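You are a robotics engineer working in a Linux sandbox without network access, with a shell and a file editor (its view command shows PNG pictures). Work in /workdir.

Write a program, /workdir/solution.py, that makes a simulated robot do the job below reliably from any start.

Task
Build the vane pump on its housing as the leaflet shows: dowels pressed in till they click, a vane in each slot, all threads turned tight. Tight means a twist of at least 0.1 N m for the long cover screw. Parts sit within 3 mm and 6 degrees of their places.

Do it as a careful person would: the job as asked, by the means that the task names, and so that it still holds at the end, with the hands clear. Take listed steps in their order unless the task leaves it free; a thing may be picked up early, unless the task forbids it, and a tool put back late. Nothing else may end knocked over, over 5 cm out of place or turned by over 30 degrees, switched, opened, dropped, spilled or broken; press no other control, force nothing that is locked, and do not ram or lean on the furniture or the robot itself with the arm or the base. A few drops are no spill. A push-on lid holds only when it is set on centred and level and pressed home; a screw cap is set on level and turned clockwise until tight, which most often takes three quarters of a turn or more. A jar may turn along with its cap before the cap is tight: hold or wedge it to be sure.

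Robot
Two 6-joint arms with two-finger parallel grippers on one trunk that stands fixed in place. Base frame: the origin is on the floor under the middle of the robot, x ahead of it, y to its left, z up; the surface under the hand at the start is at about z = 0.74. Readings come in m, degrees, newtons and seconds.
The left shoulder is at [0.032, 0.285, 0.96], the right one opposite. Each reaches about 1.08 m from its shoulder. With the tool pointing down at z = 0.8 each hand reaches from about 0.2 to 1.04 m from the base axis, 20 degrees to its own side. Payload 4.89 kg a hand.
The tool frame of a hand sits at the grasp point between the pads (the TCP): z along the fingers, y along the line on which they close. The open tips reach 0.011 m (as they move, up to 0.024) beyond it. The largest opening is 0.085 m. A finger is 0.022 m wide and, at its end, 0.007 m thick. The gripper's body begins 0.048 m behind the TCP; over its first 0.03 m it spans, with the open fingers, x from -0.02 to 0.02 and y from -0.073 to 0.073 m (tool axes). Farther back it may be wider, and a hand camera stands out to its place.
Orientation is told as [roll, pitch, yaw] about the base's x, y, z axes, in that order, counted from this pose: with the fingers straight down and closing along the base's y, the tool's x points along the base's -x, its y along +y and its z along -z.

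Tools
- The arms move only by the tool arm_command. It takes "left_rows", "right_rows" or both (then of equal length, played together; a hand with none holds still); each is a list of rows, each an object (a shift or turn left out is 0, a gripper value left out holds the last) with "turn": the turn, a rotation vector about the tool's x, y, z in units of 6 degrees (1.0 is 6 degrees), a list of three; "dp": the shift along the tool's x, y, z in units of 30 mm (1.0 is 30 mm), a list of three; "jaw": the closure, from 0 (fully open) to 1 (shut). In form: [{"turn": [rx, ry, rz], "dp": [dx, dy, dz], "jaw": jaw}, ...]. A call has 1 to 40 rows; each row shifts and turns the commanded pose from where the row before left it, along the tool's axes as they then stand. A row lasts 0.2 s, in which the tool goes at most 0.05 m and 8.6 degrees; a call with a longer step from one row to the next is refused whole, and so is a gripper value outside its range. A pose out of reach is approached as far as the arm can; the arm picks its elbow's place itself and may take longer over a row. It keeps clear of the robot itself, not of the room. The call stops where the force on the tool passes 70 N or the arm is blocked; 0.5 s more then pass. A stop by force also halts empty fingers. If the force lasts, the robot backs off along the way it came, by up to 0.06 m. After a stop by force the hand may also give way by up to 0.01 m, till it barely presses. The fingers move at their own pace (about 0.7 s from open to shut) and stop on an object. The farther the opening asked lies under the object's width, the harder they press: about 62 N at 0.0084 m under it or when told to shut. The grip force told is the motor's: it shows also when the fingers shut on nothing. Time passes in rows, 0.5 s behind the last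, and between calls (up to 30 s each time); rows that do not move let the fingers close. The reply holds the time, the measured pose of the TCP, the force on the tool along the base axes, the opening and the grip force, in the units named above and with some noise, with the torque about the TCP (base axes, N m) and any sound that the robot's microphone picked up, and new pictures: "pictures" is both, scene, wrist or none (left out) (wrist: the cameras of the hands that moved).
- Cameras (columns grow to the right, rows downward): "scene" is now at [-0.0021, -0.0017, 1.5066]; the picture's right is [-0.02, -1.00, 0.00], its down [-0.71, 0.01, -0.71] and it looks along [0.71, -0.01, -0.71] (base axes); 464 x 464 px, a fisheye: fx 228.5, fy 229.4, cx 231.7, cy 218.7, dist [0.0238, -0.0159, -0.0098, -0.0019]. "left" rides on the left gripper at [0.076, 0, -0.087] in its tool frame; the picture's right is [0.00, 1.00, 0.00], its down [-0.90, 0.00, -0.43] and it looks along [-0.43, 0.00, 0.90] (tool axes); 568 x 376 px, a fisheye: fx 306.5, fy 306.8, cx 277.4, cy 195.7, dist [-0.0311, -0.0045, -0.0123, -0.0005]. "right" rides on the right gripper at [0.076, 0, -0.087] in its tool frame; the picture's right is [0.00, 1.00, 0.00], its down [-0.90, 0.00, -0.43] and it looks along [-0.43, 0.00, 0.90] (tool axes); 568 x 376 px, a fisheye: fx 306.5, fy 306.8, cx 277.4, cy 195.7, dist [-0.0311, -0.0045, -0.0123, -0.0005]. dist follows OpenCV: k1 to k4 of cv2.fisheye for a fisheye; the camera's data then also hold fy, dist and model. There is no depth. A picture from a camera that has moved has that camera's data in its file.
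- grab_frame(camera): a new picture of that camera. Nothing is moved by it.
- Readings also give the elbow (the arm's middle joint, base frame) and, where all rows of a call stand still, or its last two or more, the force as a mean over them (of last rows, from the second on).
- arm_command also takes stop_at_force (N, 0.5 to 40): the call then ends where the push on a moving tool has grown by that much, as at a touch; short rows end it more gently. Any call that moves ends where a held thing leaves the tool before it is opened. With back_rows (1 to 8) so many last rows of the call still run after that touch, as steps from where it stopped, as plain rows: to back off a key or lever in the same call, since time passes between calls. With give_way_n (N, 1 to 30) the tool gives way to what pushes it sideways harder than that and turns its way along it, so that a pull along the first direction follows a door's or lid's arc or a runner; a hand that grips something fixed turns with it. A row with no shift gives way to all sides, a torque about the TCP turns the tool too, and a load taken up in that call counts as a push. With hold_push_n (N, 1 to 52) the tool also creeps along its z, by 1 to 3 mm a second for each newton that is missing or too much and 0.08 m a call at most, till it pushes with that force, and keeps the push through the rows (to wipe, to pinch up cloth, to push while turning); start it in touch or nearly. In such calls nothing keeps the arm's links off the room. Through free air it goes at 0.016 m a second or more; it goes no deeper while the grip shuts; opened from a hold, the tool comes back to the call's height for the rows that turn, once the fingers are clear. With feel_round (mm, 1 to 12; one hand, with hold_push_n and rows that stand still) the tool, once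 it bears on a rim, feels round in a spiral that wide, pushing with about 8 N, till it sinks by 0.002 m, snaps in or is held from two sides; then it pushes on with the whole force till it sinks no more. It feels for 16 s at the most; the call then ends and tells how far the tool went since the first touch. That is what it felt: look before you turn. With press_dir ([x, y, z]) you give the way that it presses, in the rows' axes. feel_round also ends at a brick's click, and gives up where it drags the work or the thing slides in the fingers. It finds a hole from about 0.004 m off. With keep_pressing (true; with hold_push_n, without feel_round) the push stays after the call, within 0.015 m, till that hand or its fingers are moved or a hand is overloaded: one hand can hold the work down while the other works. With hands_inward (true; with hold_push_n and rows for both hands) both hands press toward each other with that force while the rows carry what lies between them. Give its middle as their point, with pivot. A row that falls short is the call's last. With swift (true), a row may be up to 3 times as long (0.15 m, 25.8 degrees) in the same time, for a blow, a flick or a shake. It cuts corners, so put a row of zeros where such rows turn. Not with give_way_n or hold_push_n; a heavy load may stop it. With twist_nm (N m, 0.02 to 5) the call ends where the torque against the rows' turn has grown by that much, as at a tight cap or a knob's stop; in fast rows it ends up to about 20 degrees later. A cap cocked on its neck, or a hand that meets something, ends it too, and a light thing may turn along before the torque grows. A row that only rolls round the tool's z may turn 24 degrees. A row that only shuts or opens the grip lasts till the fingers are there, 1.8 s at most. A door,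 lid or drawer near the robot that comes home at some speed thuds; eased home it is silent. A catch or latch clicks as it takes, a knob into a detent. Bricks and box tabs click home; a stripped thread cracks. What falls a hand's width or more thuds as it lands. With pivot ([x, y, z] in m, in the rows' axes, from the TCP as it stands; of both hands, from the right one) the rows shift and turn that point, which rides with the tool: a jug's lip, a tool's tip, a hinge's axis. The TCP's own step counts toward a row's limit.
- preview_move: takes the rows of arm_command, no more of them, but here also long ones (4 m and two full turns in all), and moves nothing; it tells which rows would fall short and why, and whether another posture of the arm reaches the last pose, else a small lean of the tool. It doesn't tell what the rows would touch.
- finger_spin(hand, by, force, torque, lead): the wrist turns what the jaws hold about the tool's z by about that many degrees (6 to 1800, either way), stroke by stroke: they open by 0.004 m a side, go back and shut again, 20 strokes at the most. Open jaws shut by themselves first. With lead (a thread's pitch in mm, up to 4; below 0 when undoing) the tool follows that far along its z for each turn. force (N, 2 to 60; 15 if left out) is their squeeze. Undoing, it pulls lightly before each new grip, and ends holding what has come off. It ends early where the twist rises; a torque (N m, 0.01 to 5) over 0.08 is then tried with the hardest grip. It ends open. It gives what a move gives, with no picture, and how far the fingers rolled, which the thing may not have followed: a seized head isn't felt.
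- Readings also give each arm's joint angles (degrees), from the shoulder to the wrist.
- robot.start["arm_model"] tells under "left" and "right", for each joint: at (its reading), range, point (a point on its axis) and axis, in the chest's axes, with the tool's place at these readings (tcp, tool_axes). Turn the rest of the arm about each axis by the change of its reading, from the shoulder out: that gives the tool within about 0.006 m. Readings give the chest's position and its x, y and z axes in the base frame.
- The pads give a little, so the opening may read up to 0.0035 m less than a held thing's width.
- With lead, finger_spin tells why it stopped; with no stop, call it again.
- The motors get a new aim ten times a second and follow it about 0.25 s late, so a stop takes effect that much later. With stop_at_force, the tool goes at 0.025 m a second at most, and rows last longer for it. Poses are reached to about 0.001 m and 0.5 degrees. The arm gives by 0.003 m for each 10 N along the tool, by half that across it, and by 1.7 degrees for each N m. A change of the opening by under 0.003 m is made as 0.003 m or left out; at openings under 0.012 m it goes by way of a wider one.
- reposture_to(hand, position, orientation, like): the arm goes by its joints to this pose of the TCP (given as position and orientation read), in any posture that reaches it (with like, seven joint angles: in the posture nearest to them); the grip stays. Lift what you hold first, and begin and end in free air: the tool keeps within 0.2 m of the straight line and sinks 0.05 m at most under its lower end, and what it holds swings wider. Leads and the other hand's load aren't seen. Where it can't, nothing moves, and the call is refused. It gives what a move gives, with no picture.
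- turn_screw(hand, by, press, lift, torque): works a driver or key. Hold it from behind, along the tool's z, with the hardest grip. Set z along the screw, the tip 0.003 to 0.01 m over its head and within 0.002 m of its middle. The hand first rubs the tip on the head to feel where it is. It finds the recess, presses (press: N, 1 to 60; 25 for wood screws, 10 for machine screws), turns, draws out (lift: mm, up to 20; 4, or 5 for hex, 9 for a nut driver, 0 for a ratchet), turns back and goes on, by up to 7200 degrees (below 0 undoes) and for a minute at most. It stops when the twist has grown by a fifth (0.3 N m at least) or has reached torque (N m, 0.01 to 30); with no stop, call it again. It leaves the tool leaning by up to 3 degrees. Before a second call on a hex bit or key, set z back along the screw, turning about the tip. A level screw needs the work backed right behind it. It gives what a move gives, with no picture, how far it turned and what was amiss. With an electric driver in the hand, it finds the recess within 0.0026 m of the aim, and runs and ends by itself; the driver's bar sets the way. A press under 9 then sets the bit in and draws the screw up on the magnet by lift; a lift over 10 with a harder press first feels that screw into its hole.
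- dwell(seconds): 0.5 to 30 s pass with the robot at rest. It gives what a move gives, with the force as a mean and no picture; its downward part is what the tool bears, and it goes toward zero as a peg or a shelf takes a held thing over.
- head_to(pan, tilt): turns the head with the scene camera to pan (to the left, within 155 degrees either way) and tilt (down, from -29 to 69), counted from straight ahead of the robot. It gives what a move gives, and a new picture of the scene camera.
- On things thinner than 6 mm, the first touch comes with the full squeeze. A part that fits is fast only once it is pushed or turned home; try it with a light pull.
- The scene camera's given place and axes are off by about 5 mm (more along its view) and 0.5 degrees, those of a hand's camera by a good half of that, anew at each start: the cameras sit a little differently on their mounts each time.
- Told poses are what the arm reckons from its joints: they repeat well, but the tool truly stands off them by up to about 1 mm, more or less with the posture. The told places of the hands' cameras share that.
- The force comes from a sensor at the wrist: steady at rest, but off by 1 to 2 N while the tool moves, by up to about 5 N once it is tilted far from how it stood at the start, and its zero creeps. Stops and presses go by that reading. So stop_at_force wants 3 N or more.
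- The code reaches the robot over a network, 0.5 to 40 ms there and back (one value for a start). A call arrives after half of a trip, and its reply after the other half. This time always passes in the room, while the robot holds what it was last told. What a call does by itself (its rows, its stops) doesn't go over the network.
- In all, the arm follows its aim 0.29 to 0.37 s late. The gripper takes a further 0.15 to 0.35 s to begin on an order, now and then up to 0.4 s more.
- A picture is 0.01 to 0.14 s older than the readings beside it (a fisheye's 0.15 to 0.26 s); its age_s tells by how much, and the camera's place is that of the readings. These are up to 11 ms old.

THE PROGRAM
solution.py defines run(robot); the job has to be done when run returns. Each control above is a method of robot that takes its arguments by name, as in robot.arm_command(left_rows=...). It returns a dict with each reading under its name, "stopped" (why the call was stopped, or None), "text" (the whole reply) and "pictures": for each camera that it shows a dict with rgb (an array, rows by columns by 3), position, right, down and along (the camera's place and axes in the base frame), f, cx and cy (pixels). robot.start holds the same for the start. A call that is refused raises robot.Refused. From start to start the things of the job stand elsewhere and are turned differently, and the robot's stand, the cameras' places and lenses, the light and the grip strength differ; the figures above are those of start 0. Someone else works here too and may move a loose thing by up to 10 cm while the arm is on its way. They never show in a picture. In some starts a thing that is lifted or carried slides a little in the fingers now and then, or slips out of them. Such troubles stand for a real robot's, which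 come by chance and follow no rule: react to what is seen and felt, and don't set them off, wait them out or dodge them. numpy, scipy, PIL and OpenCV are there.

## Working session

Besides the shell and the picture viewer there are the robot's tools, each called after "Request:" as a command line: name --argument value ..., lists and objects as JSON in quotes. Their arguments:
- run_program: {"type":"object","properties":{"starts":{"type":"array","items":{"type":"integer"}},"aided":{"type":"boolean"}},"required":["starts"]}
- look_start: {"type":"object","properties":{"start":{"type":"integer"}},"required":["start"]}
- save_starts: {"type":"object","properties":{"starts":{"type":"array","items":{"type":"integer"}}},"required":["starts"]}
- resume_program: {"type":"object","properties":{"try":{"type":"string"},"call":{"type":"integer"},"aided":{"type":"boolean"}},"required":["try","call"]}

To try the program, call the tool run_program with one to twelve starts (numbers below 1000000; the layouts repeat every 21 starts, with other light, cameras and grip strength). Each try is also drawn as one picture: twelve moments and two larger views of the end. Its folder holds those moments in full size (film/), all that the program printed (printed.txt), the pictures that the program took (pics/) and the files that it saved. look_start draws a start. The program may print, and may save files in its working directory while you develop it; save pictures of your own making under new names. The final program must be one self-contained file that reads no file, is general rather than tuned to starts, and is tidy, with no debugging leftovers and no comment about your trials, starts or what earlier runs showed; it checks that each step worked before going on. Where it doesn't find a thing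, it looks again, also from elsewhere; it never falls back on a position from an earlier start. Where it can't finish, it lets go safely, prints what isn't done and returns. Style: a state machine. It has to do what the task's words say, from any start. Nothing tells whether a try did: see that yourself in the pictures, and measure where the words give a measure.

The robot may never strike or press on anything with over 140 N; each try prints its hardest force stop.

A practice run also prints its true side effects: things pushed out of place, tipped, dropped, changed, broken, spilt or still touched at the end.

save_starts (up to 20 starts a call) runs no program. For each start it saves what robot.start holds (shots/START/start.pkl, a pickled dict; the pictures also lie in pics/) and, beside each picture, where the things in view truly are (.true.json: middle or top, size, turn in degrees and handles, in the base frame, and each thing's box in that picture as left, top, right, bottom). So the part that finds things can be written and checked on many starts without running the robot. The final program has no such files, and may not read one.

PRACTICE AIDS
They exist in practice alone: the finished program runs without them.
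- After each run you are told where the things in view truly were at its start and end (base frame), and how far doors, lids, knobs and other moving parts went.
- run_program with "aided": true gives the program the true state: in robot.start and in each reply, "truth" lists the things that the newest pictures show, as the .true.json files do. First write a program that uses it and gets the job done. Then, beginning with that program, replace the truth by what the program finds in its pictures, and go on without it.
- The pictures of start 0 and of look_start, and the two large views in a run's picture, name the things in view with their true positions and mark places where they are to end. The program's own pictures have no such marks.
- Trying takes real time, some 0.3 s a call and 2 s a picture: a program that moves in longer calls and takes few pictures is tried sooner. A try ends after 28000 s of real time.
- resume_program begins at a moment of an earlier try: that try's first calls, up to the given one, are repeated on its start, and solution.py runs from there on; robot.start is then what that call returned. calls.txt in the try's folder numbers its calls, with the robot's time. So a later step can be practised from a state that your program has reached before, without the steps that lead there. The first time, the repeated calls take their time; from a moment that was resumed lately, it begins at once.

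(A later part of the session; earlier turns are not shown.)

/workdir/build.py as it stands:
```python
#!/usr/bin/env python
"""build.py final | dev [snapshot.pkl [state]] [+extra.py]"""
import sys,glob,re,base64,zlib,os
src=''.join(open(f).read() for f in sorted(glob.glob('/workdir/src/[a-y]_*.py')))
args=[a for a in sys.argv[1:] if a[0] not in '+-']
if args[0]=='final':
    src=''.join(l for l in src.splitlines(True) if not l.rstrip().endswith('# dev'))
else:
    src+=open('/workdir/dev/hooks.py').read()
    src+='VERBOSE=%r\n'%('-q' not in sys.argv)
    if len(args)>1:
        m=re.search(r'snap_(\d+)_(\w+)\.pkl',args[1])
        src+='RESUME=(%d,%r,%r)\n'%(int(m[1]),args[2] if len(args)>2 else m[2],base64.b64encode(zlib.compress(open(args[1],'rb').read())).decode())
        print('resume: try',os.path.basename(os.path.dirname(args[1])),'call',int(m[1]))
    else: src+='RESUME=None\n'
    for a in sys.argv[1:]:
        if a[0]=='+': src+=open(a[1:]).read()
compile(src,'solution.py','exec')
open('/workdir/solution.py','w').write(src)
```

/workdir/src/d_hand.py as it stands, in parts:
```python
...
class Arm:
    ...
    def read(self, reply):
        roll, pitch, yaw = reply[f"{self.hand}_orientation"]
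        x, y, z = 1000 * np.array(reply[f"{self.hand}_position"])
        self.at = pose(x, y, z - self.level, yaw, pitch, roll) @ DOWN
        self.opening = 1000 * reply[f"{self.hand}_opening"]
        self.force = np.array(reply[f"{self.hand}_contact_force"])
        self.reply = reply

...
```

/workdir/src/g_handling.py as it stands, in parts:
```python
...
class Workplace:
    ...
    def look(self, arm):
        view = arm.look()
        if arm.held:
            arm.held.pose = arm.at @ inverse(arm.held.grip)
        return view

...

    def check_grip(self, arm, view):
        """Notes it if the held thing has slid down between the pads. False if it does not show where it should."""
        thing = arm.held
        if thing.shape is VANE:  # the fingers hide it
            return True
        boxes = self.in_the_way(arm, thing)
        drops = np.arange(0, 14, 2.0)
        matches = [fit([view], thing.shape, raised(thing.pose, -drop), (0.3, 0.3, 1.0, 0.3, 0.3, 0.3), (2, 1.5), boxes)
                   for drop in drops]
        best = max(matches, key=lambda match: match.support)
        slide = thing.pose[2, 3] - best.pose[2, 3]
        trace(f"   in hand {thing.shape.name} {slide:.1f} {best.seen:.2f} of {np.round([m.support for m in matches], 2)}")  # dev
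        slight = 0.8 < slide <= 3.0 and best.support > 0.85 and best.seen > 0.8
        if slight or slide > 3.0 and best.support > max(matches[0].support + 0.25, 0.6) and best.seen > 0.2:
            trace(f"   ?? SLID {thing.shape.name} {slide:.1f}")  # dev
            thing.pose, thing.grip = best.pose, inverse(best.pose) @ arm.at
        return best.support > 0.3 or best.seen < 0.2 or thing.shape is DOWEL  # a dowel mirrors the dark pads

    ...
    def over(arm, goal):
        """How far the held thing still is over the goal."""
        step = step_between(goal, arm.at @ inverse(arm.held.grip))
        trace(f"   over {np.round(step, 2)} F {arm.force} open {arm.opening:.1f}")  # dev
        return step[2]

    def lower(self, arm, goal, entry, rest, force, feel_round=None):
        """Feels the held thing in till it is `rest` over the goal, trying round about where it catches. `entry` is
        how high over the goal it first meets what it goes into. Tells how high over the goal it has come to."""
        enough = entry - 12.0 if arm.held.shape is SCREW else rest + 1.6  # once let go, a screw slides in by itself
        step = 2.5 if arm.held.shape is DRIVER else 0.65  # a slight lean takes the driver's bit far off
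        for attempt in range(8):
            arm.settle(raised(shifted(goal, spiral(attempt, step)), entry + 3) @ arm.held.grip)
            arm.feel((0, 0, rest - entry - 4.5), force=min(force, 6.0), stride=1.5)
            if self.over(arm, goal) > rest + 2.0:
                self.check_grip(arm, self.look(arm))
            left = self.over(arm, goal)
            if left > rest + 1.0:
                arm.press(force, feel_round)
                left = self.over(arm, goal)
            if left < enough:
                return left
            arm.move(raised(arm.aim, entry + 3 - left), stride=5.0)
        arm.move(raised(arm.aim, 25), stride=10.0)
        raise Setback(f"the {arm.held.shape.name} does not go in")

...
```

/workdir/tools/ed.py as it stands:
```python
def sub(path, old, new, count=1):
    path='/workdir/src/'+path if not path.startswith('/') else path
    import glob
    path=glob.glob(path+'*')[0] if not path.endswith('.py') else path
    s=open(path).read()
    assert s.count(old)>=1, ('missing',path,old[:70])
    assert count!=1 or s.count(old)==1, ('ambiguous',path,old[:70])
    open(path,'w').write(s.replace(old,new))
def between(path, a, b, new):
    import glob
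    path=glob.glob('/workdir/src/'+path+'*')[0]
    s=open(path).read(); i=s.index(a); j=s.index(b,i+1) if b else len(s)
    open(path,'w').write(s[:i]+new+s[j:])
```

```bash
cd /workdir && grep -E "FOUND|turn to|lies|gripped" runs/067_start54/log.txt | head -8 | cut -c1-200; python - <<'E'
exec(open('tools/ed.py').read())
sub('g','''    def check_grip(self, arm, view):
        """Notes it if the held thing has slid down between the pads. False if it does not show where it should."""
''','''    def check_grip(self, arm, view, felt=0.0):
        """Notes it if the held thing has slid down between the pads, which a touch that came `felt` too early bears out.
        False if it does not show where it should."""
''')
sub('g','''        slight = 0.8 < slide <= 3.0 and best.support > 0.85 and best.seen > 0.8
''','''        slight = 0.8 < slide <= 3.0 and (best.support > 0.85 and best.seen > 0.8 or abs(slide - felt) < 0.8)
''')
sub('g','''            if self.over(arm, goal) > rest + 2.0:
                self.check_grip(arm, self.look(arm))
            left = self.over(arm, goal)
''','''            left = self.over(arm, goal)
            if left > rest + 1.5:
                self.check_grip(arm, self.look(arm), felt=left - rest)
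                left = self.over(arm, goal)
''')
E
./build.py dev -q
```

```text
 351 #20        lies 1: 0 (890 -121 744 y-179) 0.51; 0 (724 -35 802 y27) 0.49; 90 (730 -74 773 y161) 0.48 truth []
 357 #123       lies 2: 0 (890 -121 744 y-180) 0.28; 0 (890 -120 751 y2) 0.22; 68 (885 -121 740 y32) 0.21 truth []
 363 #227       lies 3: 0 (711 -29 802 y139) 0.32; 90 (722 -24 802 y90) 0.32; 90 (710 -24 802 y118) 0.28 truth []
 369 #331       lies 4: 90 (742 -63 747 y93) 0.31; 68 (742 -63 740 y12) 0.24; 90 (720 -74 773 y2) 0.22 truth []
 375 #434       lies 5: 27 (888 -161 740 y179) 0.53; 0 (890 -161 744 y-179) 0.32; 90 (888 -161 751 y1) 0.27 truth []
 375 #434    FOUND toppled vane 26.8 [ 888.3 -160.6  755.3] yaw 179 host None truth []
 375 #434    turn to 0.0 by 5.0 right take (883.5 -161.5 778.1 y-0.7 l8.2) put (826.0 -260.0 772.6 y-0.0 l18.8)
 380 #434    gripped toppled vane opening 4.7 48.2 N off [-0.63  0.   -0.92 -0.    0.   -0.  ] F [0.6 0.2 0. ]
```

Request:
run_program --starts '[64,65,66,67,68,69,70,71,72,73,74,75]'

```text
start 64: the program ran to its end; ended at 997 s after 529 calls; force stops 0; side effects: none; picture: runs/068_start64/film.png
truly, at the start (base frame, m): vane pump housing middle [0.714, 0.054, 0.757], turned 23.0 degrees; lip seal middle [0.947, 0.214, 0.744], turned -56.0 degrees; bronze port plate middle [0.783, 0.338, 0.744], turned 126.0 degrees; cam ring middle [0.931, 0.05, 0.75], turned -85.0 degrees; slotted rotor middle [0.822, 0.218, 0.765], turned 171.0 degrees; carbon vane middle [0.84, -0.13, 0.754], turned 0.0 degrees; carbon vane middle [0.84, -0.17, 0.754], turned 0.0 degrees; carbon vane middle [0.84, -0.21, 0.754], turned 0.0 degrees; carbon vane middle [0.88, -0.13, 0.754], turned 0.0 degrees; carbon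 vane middle [0.88, -0.17, 0.754], turned 0.0 degrees; carbon vane middle [0.88, -0.21, 0.754], turned 0.0 degrees; vane pump cover middle [0.747, -0.272, 0.752], turned -33.0 degrees; stepped dowel middle [0.87, 0.308, 0.776], turned -90.0 degrees; stepped dowel middle [0.87, 0.274, 0.776], turned -90.0 degrees; long cover screw middle [0.87, -0.28, 0.768], turned -90.0 degrees; long cover screw middle [0.87, -0.32, 0.768], turned -90.0 degrees
truly, at the end (base frame, m): vane pump housing middle [0.69, -0.051, 0.757], turned 89.0 degrees; bronze port plate middle [0.69, -0.051, 0.778], turned 90.0 degrees; cam ring middle [0.69, -0.051, 0.792], turned -90.0 degrees; slotted rotor middle [0.691, -0.051, 0.789], turned 150.0 degrees; carbon vane middle [0.677, -0.058, 0.792], turned 28.0 degrees; carbon vane middle [0.691, -0.036, 0.792], turned -90.0 degrees; carbon vane middle [0.703, -0.058, 0.792], turned 150.0 degrees; vane pump cover middle [0.69, -0.05, 0.814], turned 90.0 degrees; stepped dowel middle [0.674, -0.085, 0.787], turned -138.0 degrees; stepped dowel middle [0.707, -0.017, 0.787], turned -104.0 degrees; long cover screw middle [0.687, -0.014, 0.792], turned -93.0 degrees; long cover screw middle [0.694, -0.088, 0.792], turned -43.0 degrees; electric cross screwdriver middle [0.849, -0.423, 0.899], turned 0.0 degrees; way bar (green end pushed in: it drives in; red: o middle [0.849, -0.427, 0.848], slid to 0.005 (shut -0.005, open 0.005)
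truly, parts that move: way bar (green end pushed in: it drives in; red: o slides from -5 (shut) to 5 (open) mm: 5 at the start, 5 to 5 on the way, 5 at the end; electric cross screwdriver shaft turns from 0 (shut) to 360 (open) degrees: 0 at the start, -4430.1 to 0 on the way, -4430.1 at the end
set_ring: the cam ring has left the fingers
The pump is built.

start 65: the program ran to its end; ended at 1085 s after 569 calls; force stops 0; side effects: none; picture: runs/068_start65/film.png
truly, at the start (base frame, m): vane pump housing middle [0.736, 0.171, 0.757], turned -129.0 degrees; lip seal middle [0.932, 0.435, 0.744], turned -51.0 degrees; bronze port plate middle [0.749, 0.419, 0.744], turned -26.0 degrees; cam ring middle [0.91, 0.226, 0.75], turned 51.0 degrees; slotted rotor middle [0.805, 0.308, 0.765], turned 17.0 degrees; carbon vane middle [0.84, -0.03, 0.754], turned 0.0 degrees; carbon vane middle [0.84, -0.07, 0.754], turned 0.0 degrees; carbon vane middle [0.84, -0.11, 0.754], turned 0.0 degrees; carbon vane middle [0.88, -0.03, 0.754], turned 0.0 degrees; carbon vane middle [0.88, -0.07, 0.754], turned 0.0 degrees; carbon vane middle [0.88, -0.11, 0.754], turned 0.0 degrees; vane pump cover middle [0.683, -0.135, 0.752], turned -85.0 degrees; stepped dowel middle [0.87, 0.408, 0.776], turned -90.0 degrees; stepped dowel middle [0.87, 0.374, 0.776], turned -90.0 degrees; long cover screw middle [0.87, -0.18, 0.768], turned -90.0 degrees; long cover screw middle [0.87, -0.22, 0.768], turned -90.0 degrees
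truly, at the end (base frame, m): vane pump housing middle [0.693, 0.022, 0.757], turned 90.0 degrees; bronze port plate middle [0.693, 0.022, 0.778], turned -90.0 degrees; cam ring middle [0.692, 0.021, 0.792], turned -90.0 degrees; vane pump cover middle [0.692, 0.021, 0.814], turned -91.0 degrees; long cover screw middle [0.696, -0.015, 0.792], turned -98.0 degrees; long cover screw middle [0.689, 0.059, 0.792], turned -55.0 degrees; electric cross screwdriver middle [0.85, -0.321, 0.899], turned 0.0 degrees; way bar (green end pushed in: it drives in; red: o middle [0.85, -0.326, 0.848], slid to 0.005 (shut -0.005, open 0.005)
truly, parts that move: way bar (green end pushed in: it drives in; red: o slides from -5 (shut) to 5 (open) mm: 5 at the start, 5 to 5 on the way, 5 at the end; electric cross screwdriver shaft turns from 0 (shut) to 360 (open) degrees: 0 at the start, -4664.6 to 0 on the way, -4664.6 at the end
set_seal: the lip seal has left the fingers
tighten: no arm can bring the driver to its place
The pump is built.

start 66: the program ran to its end; ended at 870 s after 466 calls; force stops 0; side effects: none; picture: runs/068_start66/film.png
truly, at the start (base frame, m): vane pump housing middle [0.809, 0.035, 0.757], turned 125.0 degrees; bronze port plate middle [0.942, 0.229, 0.744], turned 95.0 degrees; cam ring middle [0.675, 0.291, 0.75], turned 22.0 degrees; slotted rotor middle [0.71, 0.17, 0.765], turned 32.0 degrees; carbon vane middle [0.84, -0.08, 0.754], turned 0.0 degrees; carbon vane middle [0.84, -0.12, 0.754], turned 0.0 degrees; carbon vane middle [0.84, -0.16, 0.754], turned 0.0 degrees; carbon vane middle [0.88, -0.08, 0.754], turned 0.0 degrees; carbon vane middle [0.88, -0.12, 0.754], turned 0.0 degrees; carbon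 vane middle [0.88, -0.16, 0.754], turned 0.0 degrees; vane pump cover middle [0.685, -0.141, 0.752], turned -23.0 degrees; stepped dowel middle [0.87, 0.358, 0.776], turned -90.0 degrees; stepped dowel middle [0.87, 0.324, 0.776], turned -90.0 degrees; long cover screw middle [0.87, -0.23, 0.768], turned -90.0 degrees; long cover screw middle [0.87, -0.27, 0.768], turned -90.0 degrees; electric cross screwdriver middle [0.85, -0.371, 0.899], turned 0.0 degrees
truly, at the end (base frame, m): vane pump housing middle [0.699, 0.011, 0.757], turned 87.0 degrees; bronze port plate middle [0.7, 0.011, 0.778], turned 87.0 degrees; cam ring middle [0.699, 0.012, 0.792], turned -93.0 degrees; vane pump cover middle [0.7, 0.012, 0.814], turned -93.0 degrees; stepped dowel middle [0.682, -0.022, 0.788], turned -124.0 degrees; stepped dowel middle [0.717, 0.045, 0.787], turned -123.0 degrees; long cover screw middle [0.697, 0.048, 0.792], turned -94.0 degrees; long cover screw middle [0.702, -0.026, 0.792], turned -40.0 degrees; electric cross screwdriver middle [0.849, -0.368, 0.899], turned 1.0 degrees; way bar (green end pushed in: it drives in; red: o middle [0.849, -0.374, 0.849], slid to 0.005 (shut -0.005, open 0.005)
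truly, parts that move: way bar (green end pushed in: it drives in; red: o slides from -5 (shut) to 5 (open) mm: 5 at the start, 5 to 5 on the way, 5 at the end; electric cross screwdriver shaft turns from 0 (shut) to 360 (open) degrees: 0 at the start, -4394.6 to 0 on the way, -4394.6 at the end
The pump is built.

start 67: the program ran to its end; ended at 893 s after 486 calls; force stops 0; side effects: none; picture: runs/068_start67/film.png
truly, at the start (base frame, m): vane pump housing middle [0.705, 0.167, 0.757], turned -22.0 degrees; lip seal middle [0.652, -0.041, 0.744], turned 88.0 degrees; bronze port plate middle [0.758, 0.298, 0.744], turned 150.0 degrees; cam ring middle [0.923, 0.087, 0.75], turned 150.0 degrees; slotted rotor middle [0.883, 0.28, 0.765], turned -61.0 degrees; carbon vane middle [0.84, -0.03, 0.754], turned 0.0 degrees; carbon vane middle [0.84, -0.07, 0.754], turned 0.0 degrees; carbon vane middle [0.84, -0.11, 0.754], turned 0.0 degrees; carbon vane middle [0.88, -0.07, 0.754], turned 0.0 degrees; carbon vane middle [0.88, -0.11, 0.754], turned 0.0 degrees; vane pump cover middle [0.747, -0.002, 0.752], turned 7.0 degrees; stepped dowel middle [0.87, 0.408, 0.776], turned -90.0 degrees; stepped dowel middle [0.87, 0.374, 0.776], turned -90.0 degrees; long cover screw middle [0.87, -0.18, 0.768], turned -90.0 degrees; long cover screw middle [0.87, -0.22, 0.768], turned -90.0 degrees; electric cross screwdriver middle [0.85, -0.321, 0.899], turned 0.0 degrees
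truly, at the end (base frame, m): vane pump housing middle [0.67, -0.14, 0.757], turned -92.0 degrees; bronze port plate middle [0.67, -0.14, 0.778], turned 88.0 degrees; cam ring middle [0.67, -0.139, 0.792], turned 88.0 degrees; slotted rotor middle [0.67, -0.14, 0.788], turned -94.0 degrees; carbon vane middle [0.657, -0.146, 0.792], turned 26.0 degrees; carbon vane middle [0.658, -0.132, 0.792], turned -33.0 degrees; carbon vane middle [0.669, -0.154, 0.792], turned 87.0 degrees; carbon vane middle [0.671, -0.125, 0.792], turned -93.0 degrees; carbon vane middle [0.682, -0.148, 0.792], turned 147.0 degrees; carbon vane middle [0.684, -0.133, 0.792], turned 25.0 degrees; vane pump cover middle [0.67, -0.139, 0.814], turned 88.0 degrees; stepped dowel middle [0.653, -0.173, 0.787], turned -140.0 degrees; stepped dowel middle [0.687, -0.106, 0.787], turned -137.0 degrees; long cover screw middle [0.667, -0.103, 0.792], turned -89.0 degrees; long cover screw middle [0.673, -0.177, 0.792], turned -54.0 degrees; electric cross screwdriver middle [0.85, -0.323, 0.899], turned 0.0 degrees
truly, parts that move: way bar (green end pushed in: it drives in; red: o slides from -5 (shut) to 5 (open) mm: 5 at the start, 5 to 5 on the way, 5 at the end; electric cross screwdriver shaft turns from 0 (shut) to 360 (open) degrees: 0 at the start, 0 to 0 on the way, 0 at the end
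set_cover: the cover has left the fingers
The pump is built.

start 68: the program ran to its end; ended at 1110 s after 569 calls; force stops 0; side effects: none; picture: runs/068_start68/film.png
truly, at the start (base frame, m): vane pump housing middle [0.985, 0.011, 0.757], turned -97.0 degrees; lip seal middle [1.085, 0.277, 0.744], turned -157.0 degrees; bronze port plate middle [0.805, 0.267, 0.744], turned -17.0 degrees; cam ring middle [0.852, 0.024, 0.75], turned -77.0 degrees; slotted rotor middle [0.755, 0.006, 0.765], turned 175.0 degrees; carbon vane middle [0.89, -0.26, 0.754], turned 0.0 degrees; vane pump cover middle [0.772, -0.16, 0.752], turned 87.0 degrees; stepped dowel middle [0.92, 0.258, 0.776], turned -90.0 degrees; stepped dowel middle [0.92, 0.224, 0.776], turned -90.0 degrees; long cover screw middle [0.92, -0.33, 0.768], turned -90.0 degrees; long cover screw middle [0.92, -0.37, 0.768], turned -90.0 degrees
truly, at the end (base frame, m): vane pump housing middle [0.72, -0.021, 0.757], turned -90.0 degrees; bronze port plate middle [0.72, -0.022, 0.778], turned -90.0 degrees; cam ring middle [0.72, -0.022, 0.792], turned -90.0 degrees; slotted rotor middle [0.72, -0.021, 0.788], turned 149.0 degrees; carbon vane middle [0.707, -0.029, 0.792], turned 30.0 degrees; carbon vane middle [0.708, -0.014, 0.792], turned -30.0 degrees; carbon vane middle [0.72, -0.036, 0.792], turned 88.0 degrees; carbon vane middle [0.734, -0.03, 0.792], turned 149.0 degrees; carbon vane middle [0.734, -0.014, 0.792], turned 29.0 degrees; vane pump cover middle [0.72, -0.021, 0.814], turned 90.0 degrees; stepped dowel middle [0.704, -0.055, 0.787], turned -103.0 degrees; stepped dowel middle [0.736, 0.013, 0.787], turned -104.0 degrees; long cover screw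 middle [0.716, 0.016, 0.792], turned -83.0 degrees; long cover screw middle [0.724, -0.058, 0.792], turned -38.0 degrees; electric cross screwdriver middle [0.902, -0.472, 0.899], turned 0.0 degrees; way bar (green end pushed in: it drives in; red: o middle [0.901, -0.476, 0.848], slid to 0.005 (shut -0.005, open 0.005)
truly, parts that move: way bar (green end pushed in: it drives in; red: o slides from -5 (shut) to 5 (open) mm: 5 at the start, 5 to 5 on the way, 5 at the end; electric cross screwdriver shaft turns from 0 (shut) to 360 (open) degrees: 0 at the start, 0 to 0 on the way, 0 at the end
set_vane: the vane has left the fingers
The pump is built.

start 69: the program ran to its end; ended at 825 s after 459 calls; force stops 0; side effects: none; picture: runs/068_start69/film.png
truly, at the start (base frame, m): vane pump housing middle [0.847, -0.048, 0.757], turned 14.0 degrees; lip seal middle [0.719, -0.013, 0.744], turned -121.0 degrees; bronze port plate middle [0.896, 0.134, 0.744], turned 105.0 degrees; cam ring middle [0.743, 0.234, 0.75], turned -98.0 degrees; slotted rotor middle [0.814, 0.077, 0.765], turned 11.0 degrees; carbon vane middle [0.89, -0.21, 0.754], turned 0.0 degrees; carbon vane middle [0.93, -0.21, 0.754], turned 0.0 degrees; vane pump cover middle [0.822, -0.32, 0.752], turned -178.0 degrees; stepped dowel middle [0.92, 0.308, 0.776], turned -90.0 degrees; stepped dowel middle [0.92, 0.274, 0.776], turned -90.0 degrees; long cover screw middle [0.92, -0.28, 0.768], turned -90.0 degrees; long cover screw middle [0.92, -0.32, 0.768], turned -90.0 degrees; electric cross screwdriver middle [0.9, -0.421, 0.899], turned 0.0 degrees; way bar (green end pushed in: it drives in; red: o middle [0.9, -0.425, 0.848], slid to 0.005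 (shut -0.005, open 0.005); electric cross screwdriver shaft middle [0.9, -0.42, 0.795], turned to 0.0 degrees (shut 0.0, open 360.0)
truly, at the end (base frame, m): vane pump housing middle [0.71, -0.1, 0.757], turned 89.0 degrees; bronze port plate middle [0.71, -0.1, 0.778], turned 90.0 degrees; cam ring middle [0.71, -0.1, 0.792], turned 89.0 degrees; slotted rotor middle [0.71, -0.1, 0.788], turned 30.0 degrees; carbon vane middle [0.698, -0.107, 0.792], turned 30.0 degrees; carbon vane middle [0.725, -0.092, 0.792], turned 29.0 degrees; carbon vane middle [0.711, -0.085, 0.792], turned -90.0 degrees; vane pump cover middle [0.71, -0.1, 0.814], turned -91.0 degrees; stepped dowel middle [0.694, -0.134, 0.787], turned -136.0 degrees; stepped dowel middle [0.726, -0.066, 0.787], turned -105.0 degrees; long cover screw middle [0.706, -0.063, 0.792], turned -100.0 degrees; long cover screw middle [0.714, -0.137, 0.792], turned -48.0 degrees; electric cross screwdriver middle [0.903, -0.418, 0.899], turned 0.0 degrees; way bar (green end pushed in: it drives in; red: o middle [0.902, -0.424, 0.849], slid to 0.005 (shut -0.005, open 0.005)
truly, parts that move: way bar (green end pushed in: it drives in; red: o slides from -5 (shut) to 5 (open) mm: 5 at the start, 5 to 5 on the way, 5 at the end; electric cross screwdriver shaft turns from 0 (shut) to 360 (open) degrees: 0 at the start, -4389.5 to 0 on the way, -4389.5 at the end
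The pump is built.

start 70: the program ran to its end; ended at 1124 s after 589 calls; force stops 0; side effects: none; picture: runs/068_start70/film.png
truly, at the start (base frame, m): vane pump housing middle [0.905, -0.055, 0.757], turned -57.0 degrees; lip seal middle [0.91, 0.071, 0.744], turned -67.0 degrees; bronze port plate middle [0.802, 0.309, 0.744], turned 117.0 degrees; cam ring middle [0.788, 0.094, 0.75], turned -26.0 degrees; slotted rotor middle [0.96, 0.145, 0.765], turned -141.0 degrees; carbon vane middle [0.89, -0.18, 0.754], turned 0.0 degrees; carbon vane middle [0.89, -0.22, 0.754], turned 0.0 degrees; carbon vane middle [0.89, -0.26, 0.754], turned 0.0 degrees; carbon vane middle [0.93, -0.18, 0.754], turned 0.0 degrees; carbon vane middle [0.93, -0.22, 0.754], turned 0.0 degrees; carbon vane middle [0.93, -0.26, 0.754], turned 0.0 degrees; vane pump cover middle [0.749, -0.28, 0.752], turned -144.0 degrees; stepped dowel middle [0.92, 0.258, 0.776], turned -90.0 degrees; stepped dowel middle [0.92, 0.224, 0.776], turned -90.0 degrees; long cover screw middle [0.92, -0.33, 0.768], turned -90.0 degrees; long cover screw middle [0.92, -0.37, 0.768], turned -90.0 degrees
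truly, at the end (base frame, m): vane pump housing middle [0.74, -0.049, 0.757], turned -92.0 degrees; bronze port plate middle [0.74, -0.049, 0.778], turned 88.0 degrees; cam ring middle [0.74, -0.049, 0.792], turned -92.0 degrees; slotted rotor middle [0.74, -0.049, 0.788], turned -152.0 degrees; carbon vane middle [0.728, -0.056, 0.792], turned 29.0 degrees; carbon vane middle [0.727, -0.041, 0.792], turned -31.0 degrees; carbon vane middle [0.753, -0.042, 0.792], turned 29.0 degrees; carbon vane middle [0.741, -0.035, 0.792], turned -92.0 degrees; carbon vane middle [0.752, -0.057, 0.792], turned 148.0 degrees; vane pump cover middle [0.74, -0.049, 0.814], turned -92.0 degrees; stepped dowel middle [0.757, -0.016, 0.787], turned -107.0 degrees; long cover screw middle [0.738, -0.012, 0.792], turned -81.0 degrees; long cover screw middle [0.743, -0.087, 0.792], turned -51.0 degrees; electric cross screwdriver middle [0.901, -0.47, 0.899], turned 0.0 degrees; way bar (green end pushed in: it drives in; red: o middle [0.901, -0.475, 0.848], slid to 0.005 (shut -0.005, open 0.005)
truly, parts that move: electric cross screwdriver shaft turns from 0 (shut) to 360 (open) degrees: 0 at the start, -4391 to 0 on the way, -4391 at the end; way bar (green end pushed in: it drives in; red: o slides from -5 (shut) to 5 (open) mm: 5 at the start, 5 to 5 on the way, 5 at the end
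set_vane: the vane has left the fingers
stand_up: the toppled vane is not between the fingers
set_vane: the vane has left the fingers
The pump is built.

start 71: the program ran to its end; ended at 883 s after 471 calls; force stops 1, the hardest at 70 N; side effects: none; picture: runs/068_start71/film.png
truly, at the start (base frame, m): vane pump housing middle [0.742, -0.148, 0.757], turned -7.0 degrees; lip seal middle [0.724, 0.215, 0.744], turned -97.0 degrees; bronze port plate middle [0.897, 0.125, 0.744], turned 113.0 degrees; cam ring middle [0.921, -0.04, 0.75], turned 58.0 degrees; slotted rotor middle [0.743, 0.15, 0.765], turned 85.0 degrees; carbon vane middle [0.84, -0.22, 0.754], turned 0.0 degrees; carbon vane middle [0.84, -0.26, 0.754], turned 0.0 degrees; carbon vane middle [0.88, -0.26, 0.754], turned 0.0 degrees; vane pump cover middle [0.947, -0.184, 0.752], turned 63.0 degrees; stepped dowel middle [0.87, 0.258, 0.776], turned -90.0 degrees; stepped dowel middle [0.87, 0.224, 0.776], turned -90.0 degrees; long cover screw middle [0.87, -0.33, 0.768], turned -90.0 degrees; long cover screw middle [0.87, -0.37, 0.768], turned -90.0 degrees; electric cross screwdriver middle [0.85, -0.471, 0.899], turned 0.0 degrees; way bar (green end pushed in: it drives in; red: o middle [0.85, -0.476, 0.848], slid to 0.005 (shut -0.005, open 0.005); electric cross screwdriver shaft middle [0.85, -0.47, 0.795], turned to 0.0 degrees (shut 0.0, open 360.0)
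truly, at the end (base frame, m): vane pump housing middle [0.689, -0.051, 0.757], turned 86.0 degrees; bronze port plate middle [0.689, -0.051, 0.778], turned 86.0 degrees; cam ring middle [0.689, -0.051, 0.792], turned 86.0 degrees; slotted rotor middle [0.689, -0.051, 0.788], turned 87.0 degrees; carbon vane middle [0.676, -0.058, 0.792], turned 27.0 degrees; carbon vane middle [0.677, -0.043, 0.792], turned -33.0 degrees; carbon vane middle [0.688, -0.065, 0.792], turned 87.0 degrees; vane pump cover middle [0.689, -0.052, 0.814], turned 86.0 degrees; stepped dowel middle [0.707, -0.019, 0.787], turned -108.0 degrees; stepped dowel middle [0.671, -0.084, 0.787], turned -106.0 degrees; long cover screw middle [0.69, -0.089, 0.792], turned -89.0 degrees; long cover screw middle [0.687, -0.014, 0.792], turned -39.0 degrees; electric cross screwdriver middle [0.852, -0.469, 0.899], turned 0.0 degrees; way bar (green end pushed in: it drives in; red: o middle [0.851, -0.474, 0.849], slid to 0.005 (shut -0.005, open 0.005); electric cross screwdriver shaft middle [0.85, -0.469, 0.795], turned to -4700.1 degrees (shut 0.0, open 360.0)
truly, parts that move: way bar (green end pushed in: it drives in; red: o slides from -5 (shut) to 5 (open) mm: 5 at the start, 5 to 5 on the way, 5 at the end; electric cross screwdriver shaft turns from 0 (shut) to 360 (open) degrees: 0 at the start, -4700.1 to 0 on the way, -4700.1 at the end
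The pump is built.

start 72: the program ran to its end; ended at 814 s after 441 calls; force stops 0; side effects: none; picture: runs/068_start72/film.png
truly, at the start (base frame, m): vane pump housing middle [0.779, -0.058, 0.757], turned -59.0 degrees; lip seal middle [0.773, 0.107, 0.744], turned -157.0 degrees; bronze port plate middle [0.917, 0.007, 0.744], turned 50.0 degrees; cam ring middle [0.834, 0.401, 0.75], turned -144.0 degrees; slotted rotor middle [1.014, 0.345, 0.765], turned -19.0 degrees; carbon vane middle [0.89, -0.18, 0.754], turned 0.0 degrees; carbon vane middle [0.89, -0.22, 0.754], turned 0.0 degrees; carbon vane middle [0.89, -0.26, 0.754], turned 0.0 degrees; carbon vane middle [0.93, -0.18, 0.754], turned 0.0 degrees; carbon vane middle [0.93, -0.22, 0.754], turned 0.0 degrees; carbon vane middle [0.93, -0.26, 0.754], turned 0.0 degrees; vane pump cover middle [0.779, -0.268, 0.752], turned 101.0 degrees; stepped dowel middle [0.92, 0.258, 0.776], turned -90.0 degrees; stepped dowel middle [0.92, 0.224, 0.776], turned -90.0 degrees; long cover screw middle [0.92, -0.33, 0.768], turned -90.0 degrees; long cover screw middle [0.92, -0.37, 0.768], turned -90.0 degrees
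truly, at the end (base frame, m): vane pump housing middle [0.741, -0.05, 0.757], turned -90.0 degrees; bronze port plate middle [0.741, -0.05, 0.778], turned 90.0 degrees; cam ring middle [0.741, -0.05, 0.792], turned 90.0 degrees; slotted rotor middle [0.741, -0.05, 0.788], turned -29.0 degrees; carbon vane middle [0.728, -0.058, 0.792], turned 30.0 degrees; carbon vane middle [0.727, -0.042, 0.792], turned -29.0 degrees; carbon vane middle [0.741, -0.065, 0.792], turned 90.0 degrees; carbon vane middle [0.741, -0.035, 0.792], turned -89.0 degrees; carbon vane middle [0.754, -0.058, 0.792], turned 151.0 degrees; carbon vane middle [0.755, -0.042, 0.792], turned 31.0 degrees; vane pump cover middle [0.741, -0.05, 0.814], turned -90.0 degrees; stepped dowel middle [0.725, -0.084, 0.787], turned -103.0 degrees; stepped dowel middle [0.757, -0.016, 0.787], turned -104.0 degrees; long cover screw middle [0.737, -0.013, 0.792], turned -82.0 degrees; long cover screw middle [0.745, -0.087, 0.792], turned -54.0 degrees; electric cross screwdriver middle [0.902, -0.472, 0.899], turned 1.0 degrees
truly, parts that move: way bar (green end pushed in: it drives in; red: o slides from -5 (shut) to 5 (open) mm: 5 at the start, 5 to 5 on the way, 5 at the end; electric cross screwdriver shaft turns from 0 (shut) to 360 (open) degrees: 0 at the start, 0 to 0 on the way, 0 at the end
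The pump is built.

start 73: the program ran to its end; ended at 1002 s after 533 calls; force stops 0; side effects: none; picture: runs/068_start73/film.png
truly, at the start (base frame, m): vane pump housing middle [0.758, -0.033, 0.757], turned 12.0 degrees; lip seal middle [0.787, -0.132, 0.744], turned 159.0 degrees; bronze port plate middle [0.936, 0.002, 0.744], turned -148.0 degrees; cam ring middle [0.941, 0.126, 0.75], turned -100.0 degrees; slotted rotor middle [0.805, 0.276, 0.765], turned -153.0 degrees; carbon vane middle [0.89, -0.18, 0.754], turned 0.0 degrees; carbon vane middle [0.89, -0.22, 0.754], turned 0.0 degrees; carbon vane middle [0.89, -0.26, 0.754], turned 0.0 degrees; carbon vane middle [0.93, -0.18, 0.754], turned 0.0 degrees; carbon vane middle [0.93, -0.22, 0.754], turned 0.0 degrees; carbon vane middle [0.93, -0.26, 0.754], turned 0.0 degrees; vane pump cover middle [0.74, -0.296, 0.752], turned 158.0 degrees; stepped dowel middle [0.92, 0.258, 0.776], turned -90.0 degrees; stepped dowel middle [0.92, 0.224, 0.776], turned -90.0 degrees; long cover screw middle [0.92, -0.33, 0.768], turned -90.0 degrees; long cover screw middle [0.92, -0.37, 0.768], turned -90.0 degrees
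truly, at the end (base frame, m): vane pump housing middle [0.732, -0.02, 0.757], turned 90.0 degrees; bronze port plate middle [0.732, -0.019, 0.778], turned -90.0 degrees; cam ring middle [0.732, -0.019, 0.792], turned 90.0 degrees; slotted rotor middle [0.732, -0.019, 0.788], turned -149.0 degrees; carbon vane middle [0.719, -0.027, 0.792], turned 31.0 degrees; carbon vane middle [0.718, -0.012, 0.792], turned -29.0 degrees; carbon vane middle [0.732, -0.035, 0.792], turned 91.0 degrees; carbon vane middle [0.745, -0.012, 0.792], turned 31.0 degrees; vane pump cover middle [0.732, -0.019, 0.814], turned -90.0 degrees; stepped dowel middle [0.716, -0.053, 0.787], turned 159.0 degrees; stepped dowel middle [0.748, 0.014, 0.787], turned -104.0 degrees; long cover screw middle [0.728, 0.017, 0.792], turned -83.0 degrees; long cover screw middle [0.736, -0.057, 0.792], turned -38.0 degrees; electric cross screwdriver middle [0.901, -0.469, 0.899], turned 0.0 degrees; way bar (green end pushed in: it drives in; red: o middle [0.901, -0.474, 0.849], slid to 0.005 (shut -0.005, open 0.005)
truly, parts that move: way bar (green end pushed in: it drives in; red: o slides from -5 (shut) to 5 (open) mm: 5 at the start, 5 to 5 on the way, 5 at the end; electric cross screwdriver shaft turns from 0 (shut) to 360 (open) degrees: 0 at the start, -4864.1 to 0 on the way, -4864.1 at the end
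set_dowel: the dowel has left the fingers
set_vane: the vane has left the fingers
set_vane: the vane has left the fingers
The pump is built.

start 74: the program ran to its end; ended at 833 s after 433 calls; force stops 0; side effects: none; picture: runs/068_start74/film.png
truly, at the start (base frame, m): vane pump housing middle [0.731, -0.108, 0.757], turned -117.0 degrees; lip seal middle [0.792, 0.333, 0.744], turned -141.0 degrees; bronze port plate middle [1.009, 0.376, 0.744], turned 129.0 degrees; cam ring middle [0.857, 0.079, 0.75], turned 14.0 degrees; slotted rotor middle [0.673, 0.081, 0.765], turned 91.0 degrees; carbon vane middle [0.84, -0.18, 0.754], turned 0.0 degrees; carbon vane middle [0.84, -0.22, 0.754], turned 0.0 degrees; carbon vane middle [0.84, -0.26, 0.754], turned 0.0 degrees; carbon vane middle [0.88, -0.18, 0.754], turned 0.0 degrees; carbon vane middle [0.88, -0.22, 0.754], turned 0.0 degrees; carbon vane middle [0.88, -0.26, 0.754], turned 0.0 degrees; vane pump cover middle [0.697, -0.27, 0.752], turned -5.0 degrees; stepped dowel middle [0.87, 0.258, 0.776], turned -90.0 degrees; stepped dowel middle [0.87, 0.224, 0.776], turned -90.0 degrees; long cover screw middle [0.87, -0.33, 0.768], turned -90.0 degrees; long cover screw middle [0.87, -0.37, 0.768], turned -90.0 degrees
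truly, at the end (base frame, m): vane pump housing middle [0.701, -0.06, 0.757], turned -91.0 degrees; bronze port plate middle [0.701, -0.06, 0.778], turned 89.0 degrees; cam ring middle [0.701, -0.06, 0.792], turned -91.0 degrees; slotted rotor middle [0.701, -0.06, 0.788], turned 89.0 degrees; carbon vane middle [0.688, -0.068, 0.792], turned 30.0 degrees; carbon vane middle [0.689, -0.052, 0.792], turned -30.0 degrees; carbon vane middle [0.702, -0.045, 0.792], turned -90.0 degrees; carbon vane middle [0.714, -0.068, 0.792], turned 150.0 degrees; carbon vane middle [0.715, -0.052, 0.792], turned 30.0 degrees; vane pump cover middle [0.701, -0.06, 0.814], turned 89.0 degrees; stepped dowel middle [0.685, -0.094, 0.787], turned -104.0 degrees; stepped dowel middle [0.718, -0.026, 0.787], turned -105.0 degrees; long cover screw middle [0.697, -0.023, 0.792], turned -83.0 degrees; long cover screw middle [0.705, -0.097, 0.792], turned -56.0 degrees; electric cross screwdriver middle [0.852, -0.469, 0.899], turned 0.0 degrees; way bar (green end pushed in: it drives in; red: o middle [0.851, -0.474, 0.848], slid to 0.005 (shut -0.005, open 0.005)
truly, parts that move: electric cross screwdriver shaft turns from 0 (shut) to 360 (open) degrees: 0 at the start, 0 to 0 on the way, 0 at the end; way bar (green end pushed in: it drives in; red: o slides from -5 (shut) to 5 (open) mm: 5 at the start, 5 to 5 on the way, 5 at the end
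The pump is built.

start 75: the program ran to its end; ended at 900 s after 483 calls; force stops 0; side effects: none; picture: runs/068_start75/film.png
truly, at the start (base frame, m): vane pump housing middle [0.771, 0.02, 0.757], turned -24.0 degrees; lip seal middle [0.998, -0.031, 0.744], turned 114.0 degrees; bronze port plate middle [0.757, 0.256, 0.744], turned 121.0 degrees; cam ring middle [0.929, 0.123, 0.75], turned -101.0 degrees; slotted rotor middle [1.007, 0.026, 0.765], turned 88.0 degrees; carbon vane middle [0.89, -0.08, 0.754], turned 0.0 degrees; carbon vane middle [0.89, -0.12, 0.754], turned 0.0 degrees; carbon vane middle [0.89, -0.16, 0.754], turned 0.0 degrees; vane pump cover middle [0.761, -0.145, 0.752], turned 46.0 degrees; stepped dowel middle [0.92, 0.358, 0.776], turned -90.0 degrees; stepped dowel middle [0.92, 0.324, 0.776], turned -90.0 degrees; long cover screw middle [0.92, -0.23, 0.768], turned -90.0 degrees; long cover screw middle [0.92, -0.27, 0.768], turned -90.0 degrees; electric cross screwdriver middle [0.9, -0.371, 0.899], turned 0.0 degrees; way bar (green end pushed in: it drives in; red: o middle [0.9, -0.376, 0.848], slid to 0.005 (shut -0.005, open 0.005)
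truly, at the end (base frame, m): vane pump housing middle [0.718, -0.011, 0.757], turned -90.0 degrees; bronze port plate middle [0.719, -0.011, 0.778], turned 89.0 degrees; cam ring middle [0.719, -0.011, 0.792], turned 90.0 degrees; slotted rotor middle [0.719, -0.011, 0.788], turned 89.0 degrees; carbon vane middle [0.706, -0.004, 0.792], turned -31.0 degrees; carbon vane middle [0.718, -0.027, 0.792], turned 89.0 degrees; carbon vane middle [0.733, -0.02, 0.792], turned 147.0 degrees; carbon vane middle [0.732, -0.004, 0.792], turned -152.0 degrees; carbon vane middle [0.719, 0.003, 0.792], turned -90.0 degrees; vane pump cover middle [0.719, -0.011, 0.814], turned 90.0 degrees; stepped dowel middle [0.702, -0.045, 0.787], turned -120.0 degrees; stepped dowel middle [0.735, 0.023, 0.787], turned -121.0 degrees; long cover screw middle [0.715, 0.026, 0.792], turned -99.0 degrees; long cover screw middle [0.722, -0.048, 0.792], turned -37.0 degrees; electric cross screwdriver middle [0.901, -0.372, 0.899], turned 12.0 degrees; way bar (green end pushed in: it drives in; red: o middle [0.902, -0.376, 0.848], slid to 0.005 (shut -0.005, open 0.005)
truly, parts that move: way bar (green end pushed in: it drives in; red: o slides from -5 (shut) to 5 (open) mm: 5 at the start, 5 to 5 on the way, 5 at the end; electric cross screwdriver shaft turns from 0 (shut) to 360 (open) degrees: 0 at the start, 0 to 0 on the way, 0 at the end
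The pump is built.
```

```bash
cd /workdir && ls && wc -l src/*.py && grep -n "no arm can bring\|tighten" runs/068_start65/log.txt | cut -c1-220 | head -30
```

```text
build.py
dev
final_061.py
pics
runs
shots
solution.py
src
src_old1
src_old2
src_old3
src_old4
src_old5
src_old6
start0
tools
view
   131 src/a_geometry.py
   215 src/b_shapes.py
   237 src/c_vision.py
   234 src/d_hand.py
   184 src/e_bench.py
   252 src/f_finding.py
   529 src/g_handling.py
   522 src/h_job.py
  2304 total
306: 481 #293 == tighten  t=865 cpu=43
307: 481 #293 !! tighten: no arm can bring the driver to its place
321: 508 #297 == tighten  t=902 cpu=54
334: 528 #321 == tighten  t=971 cpu=54
```

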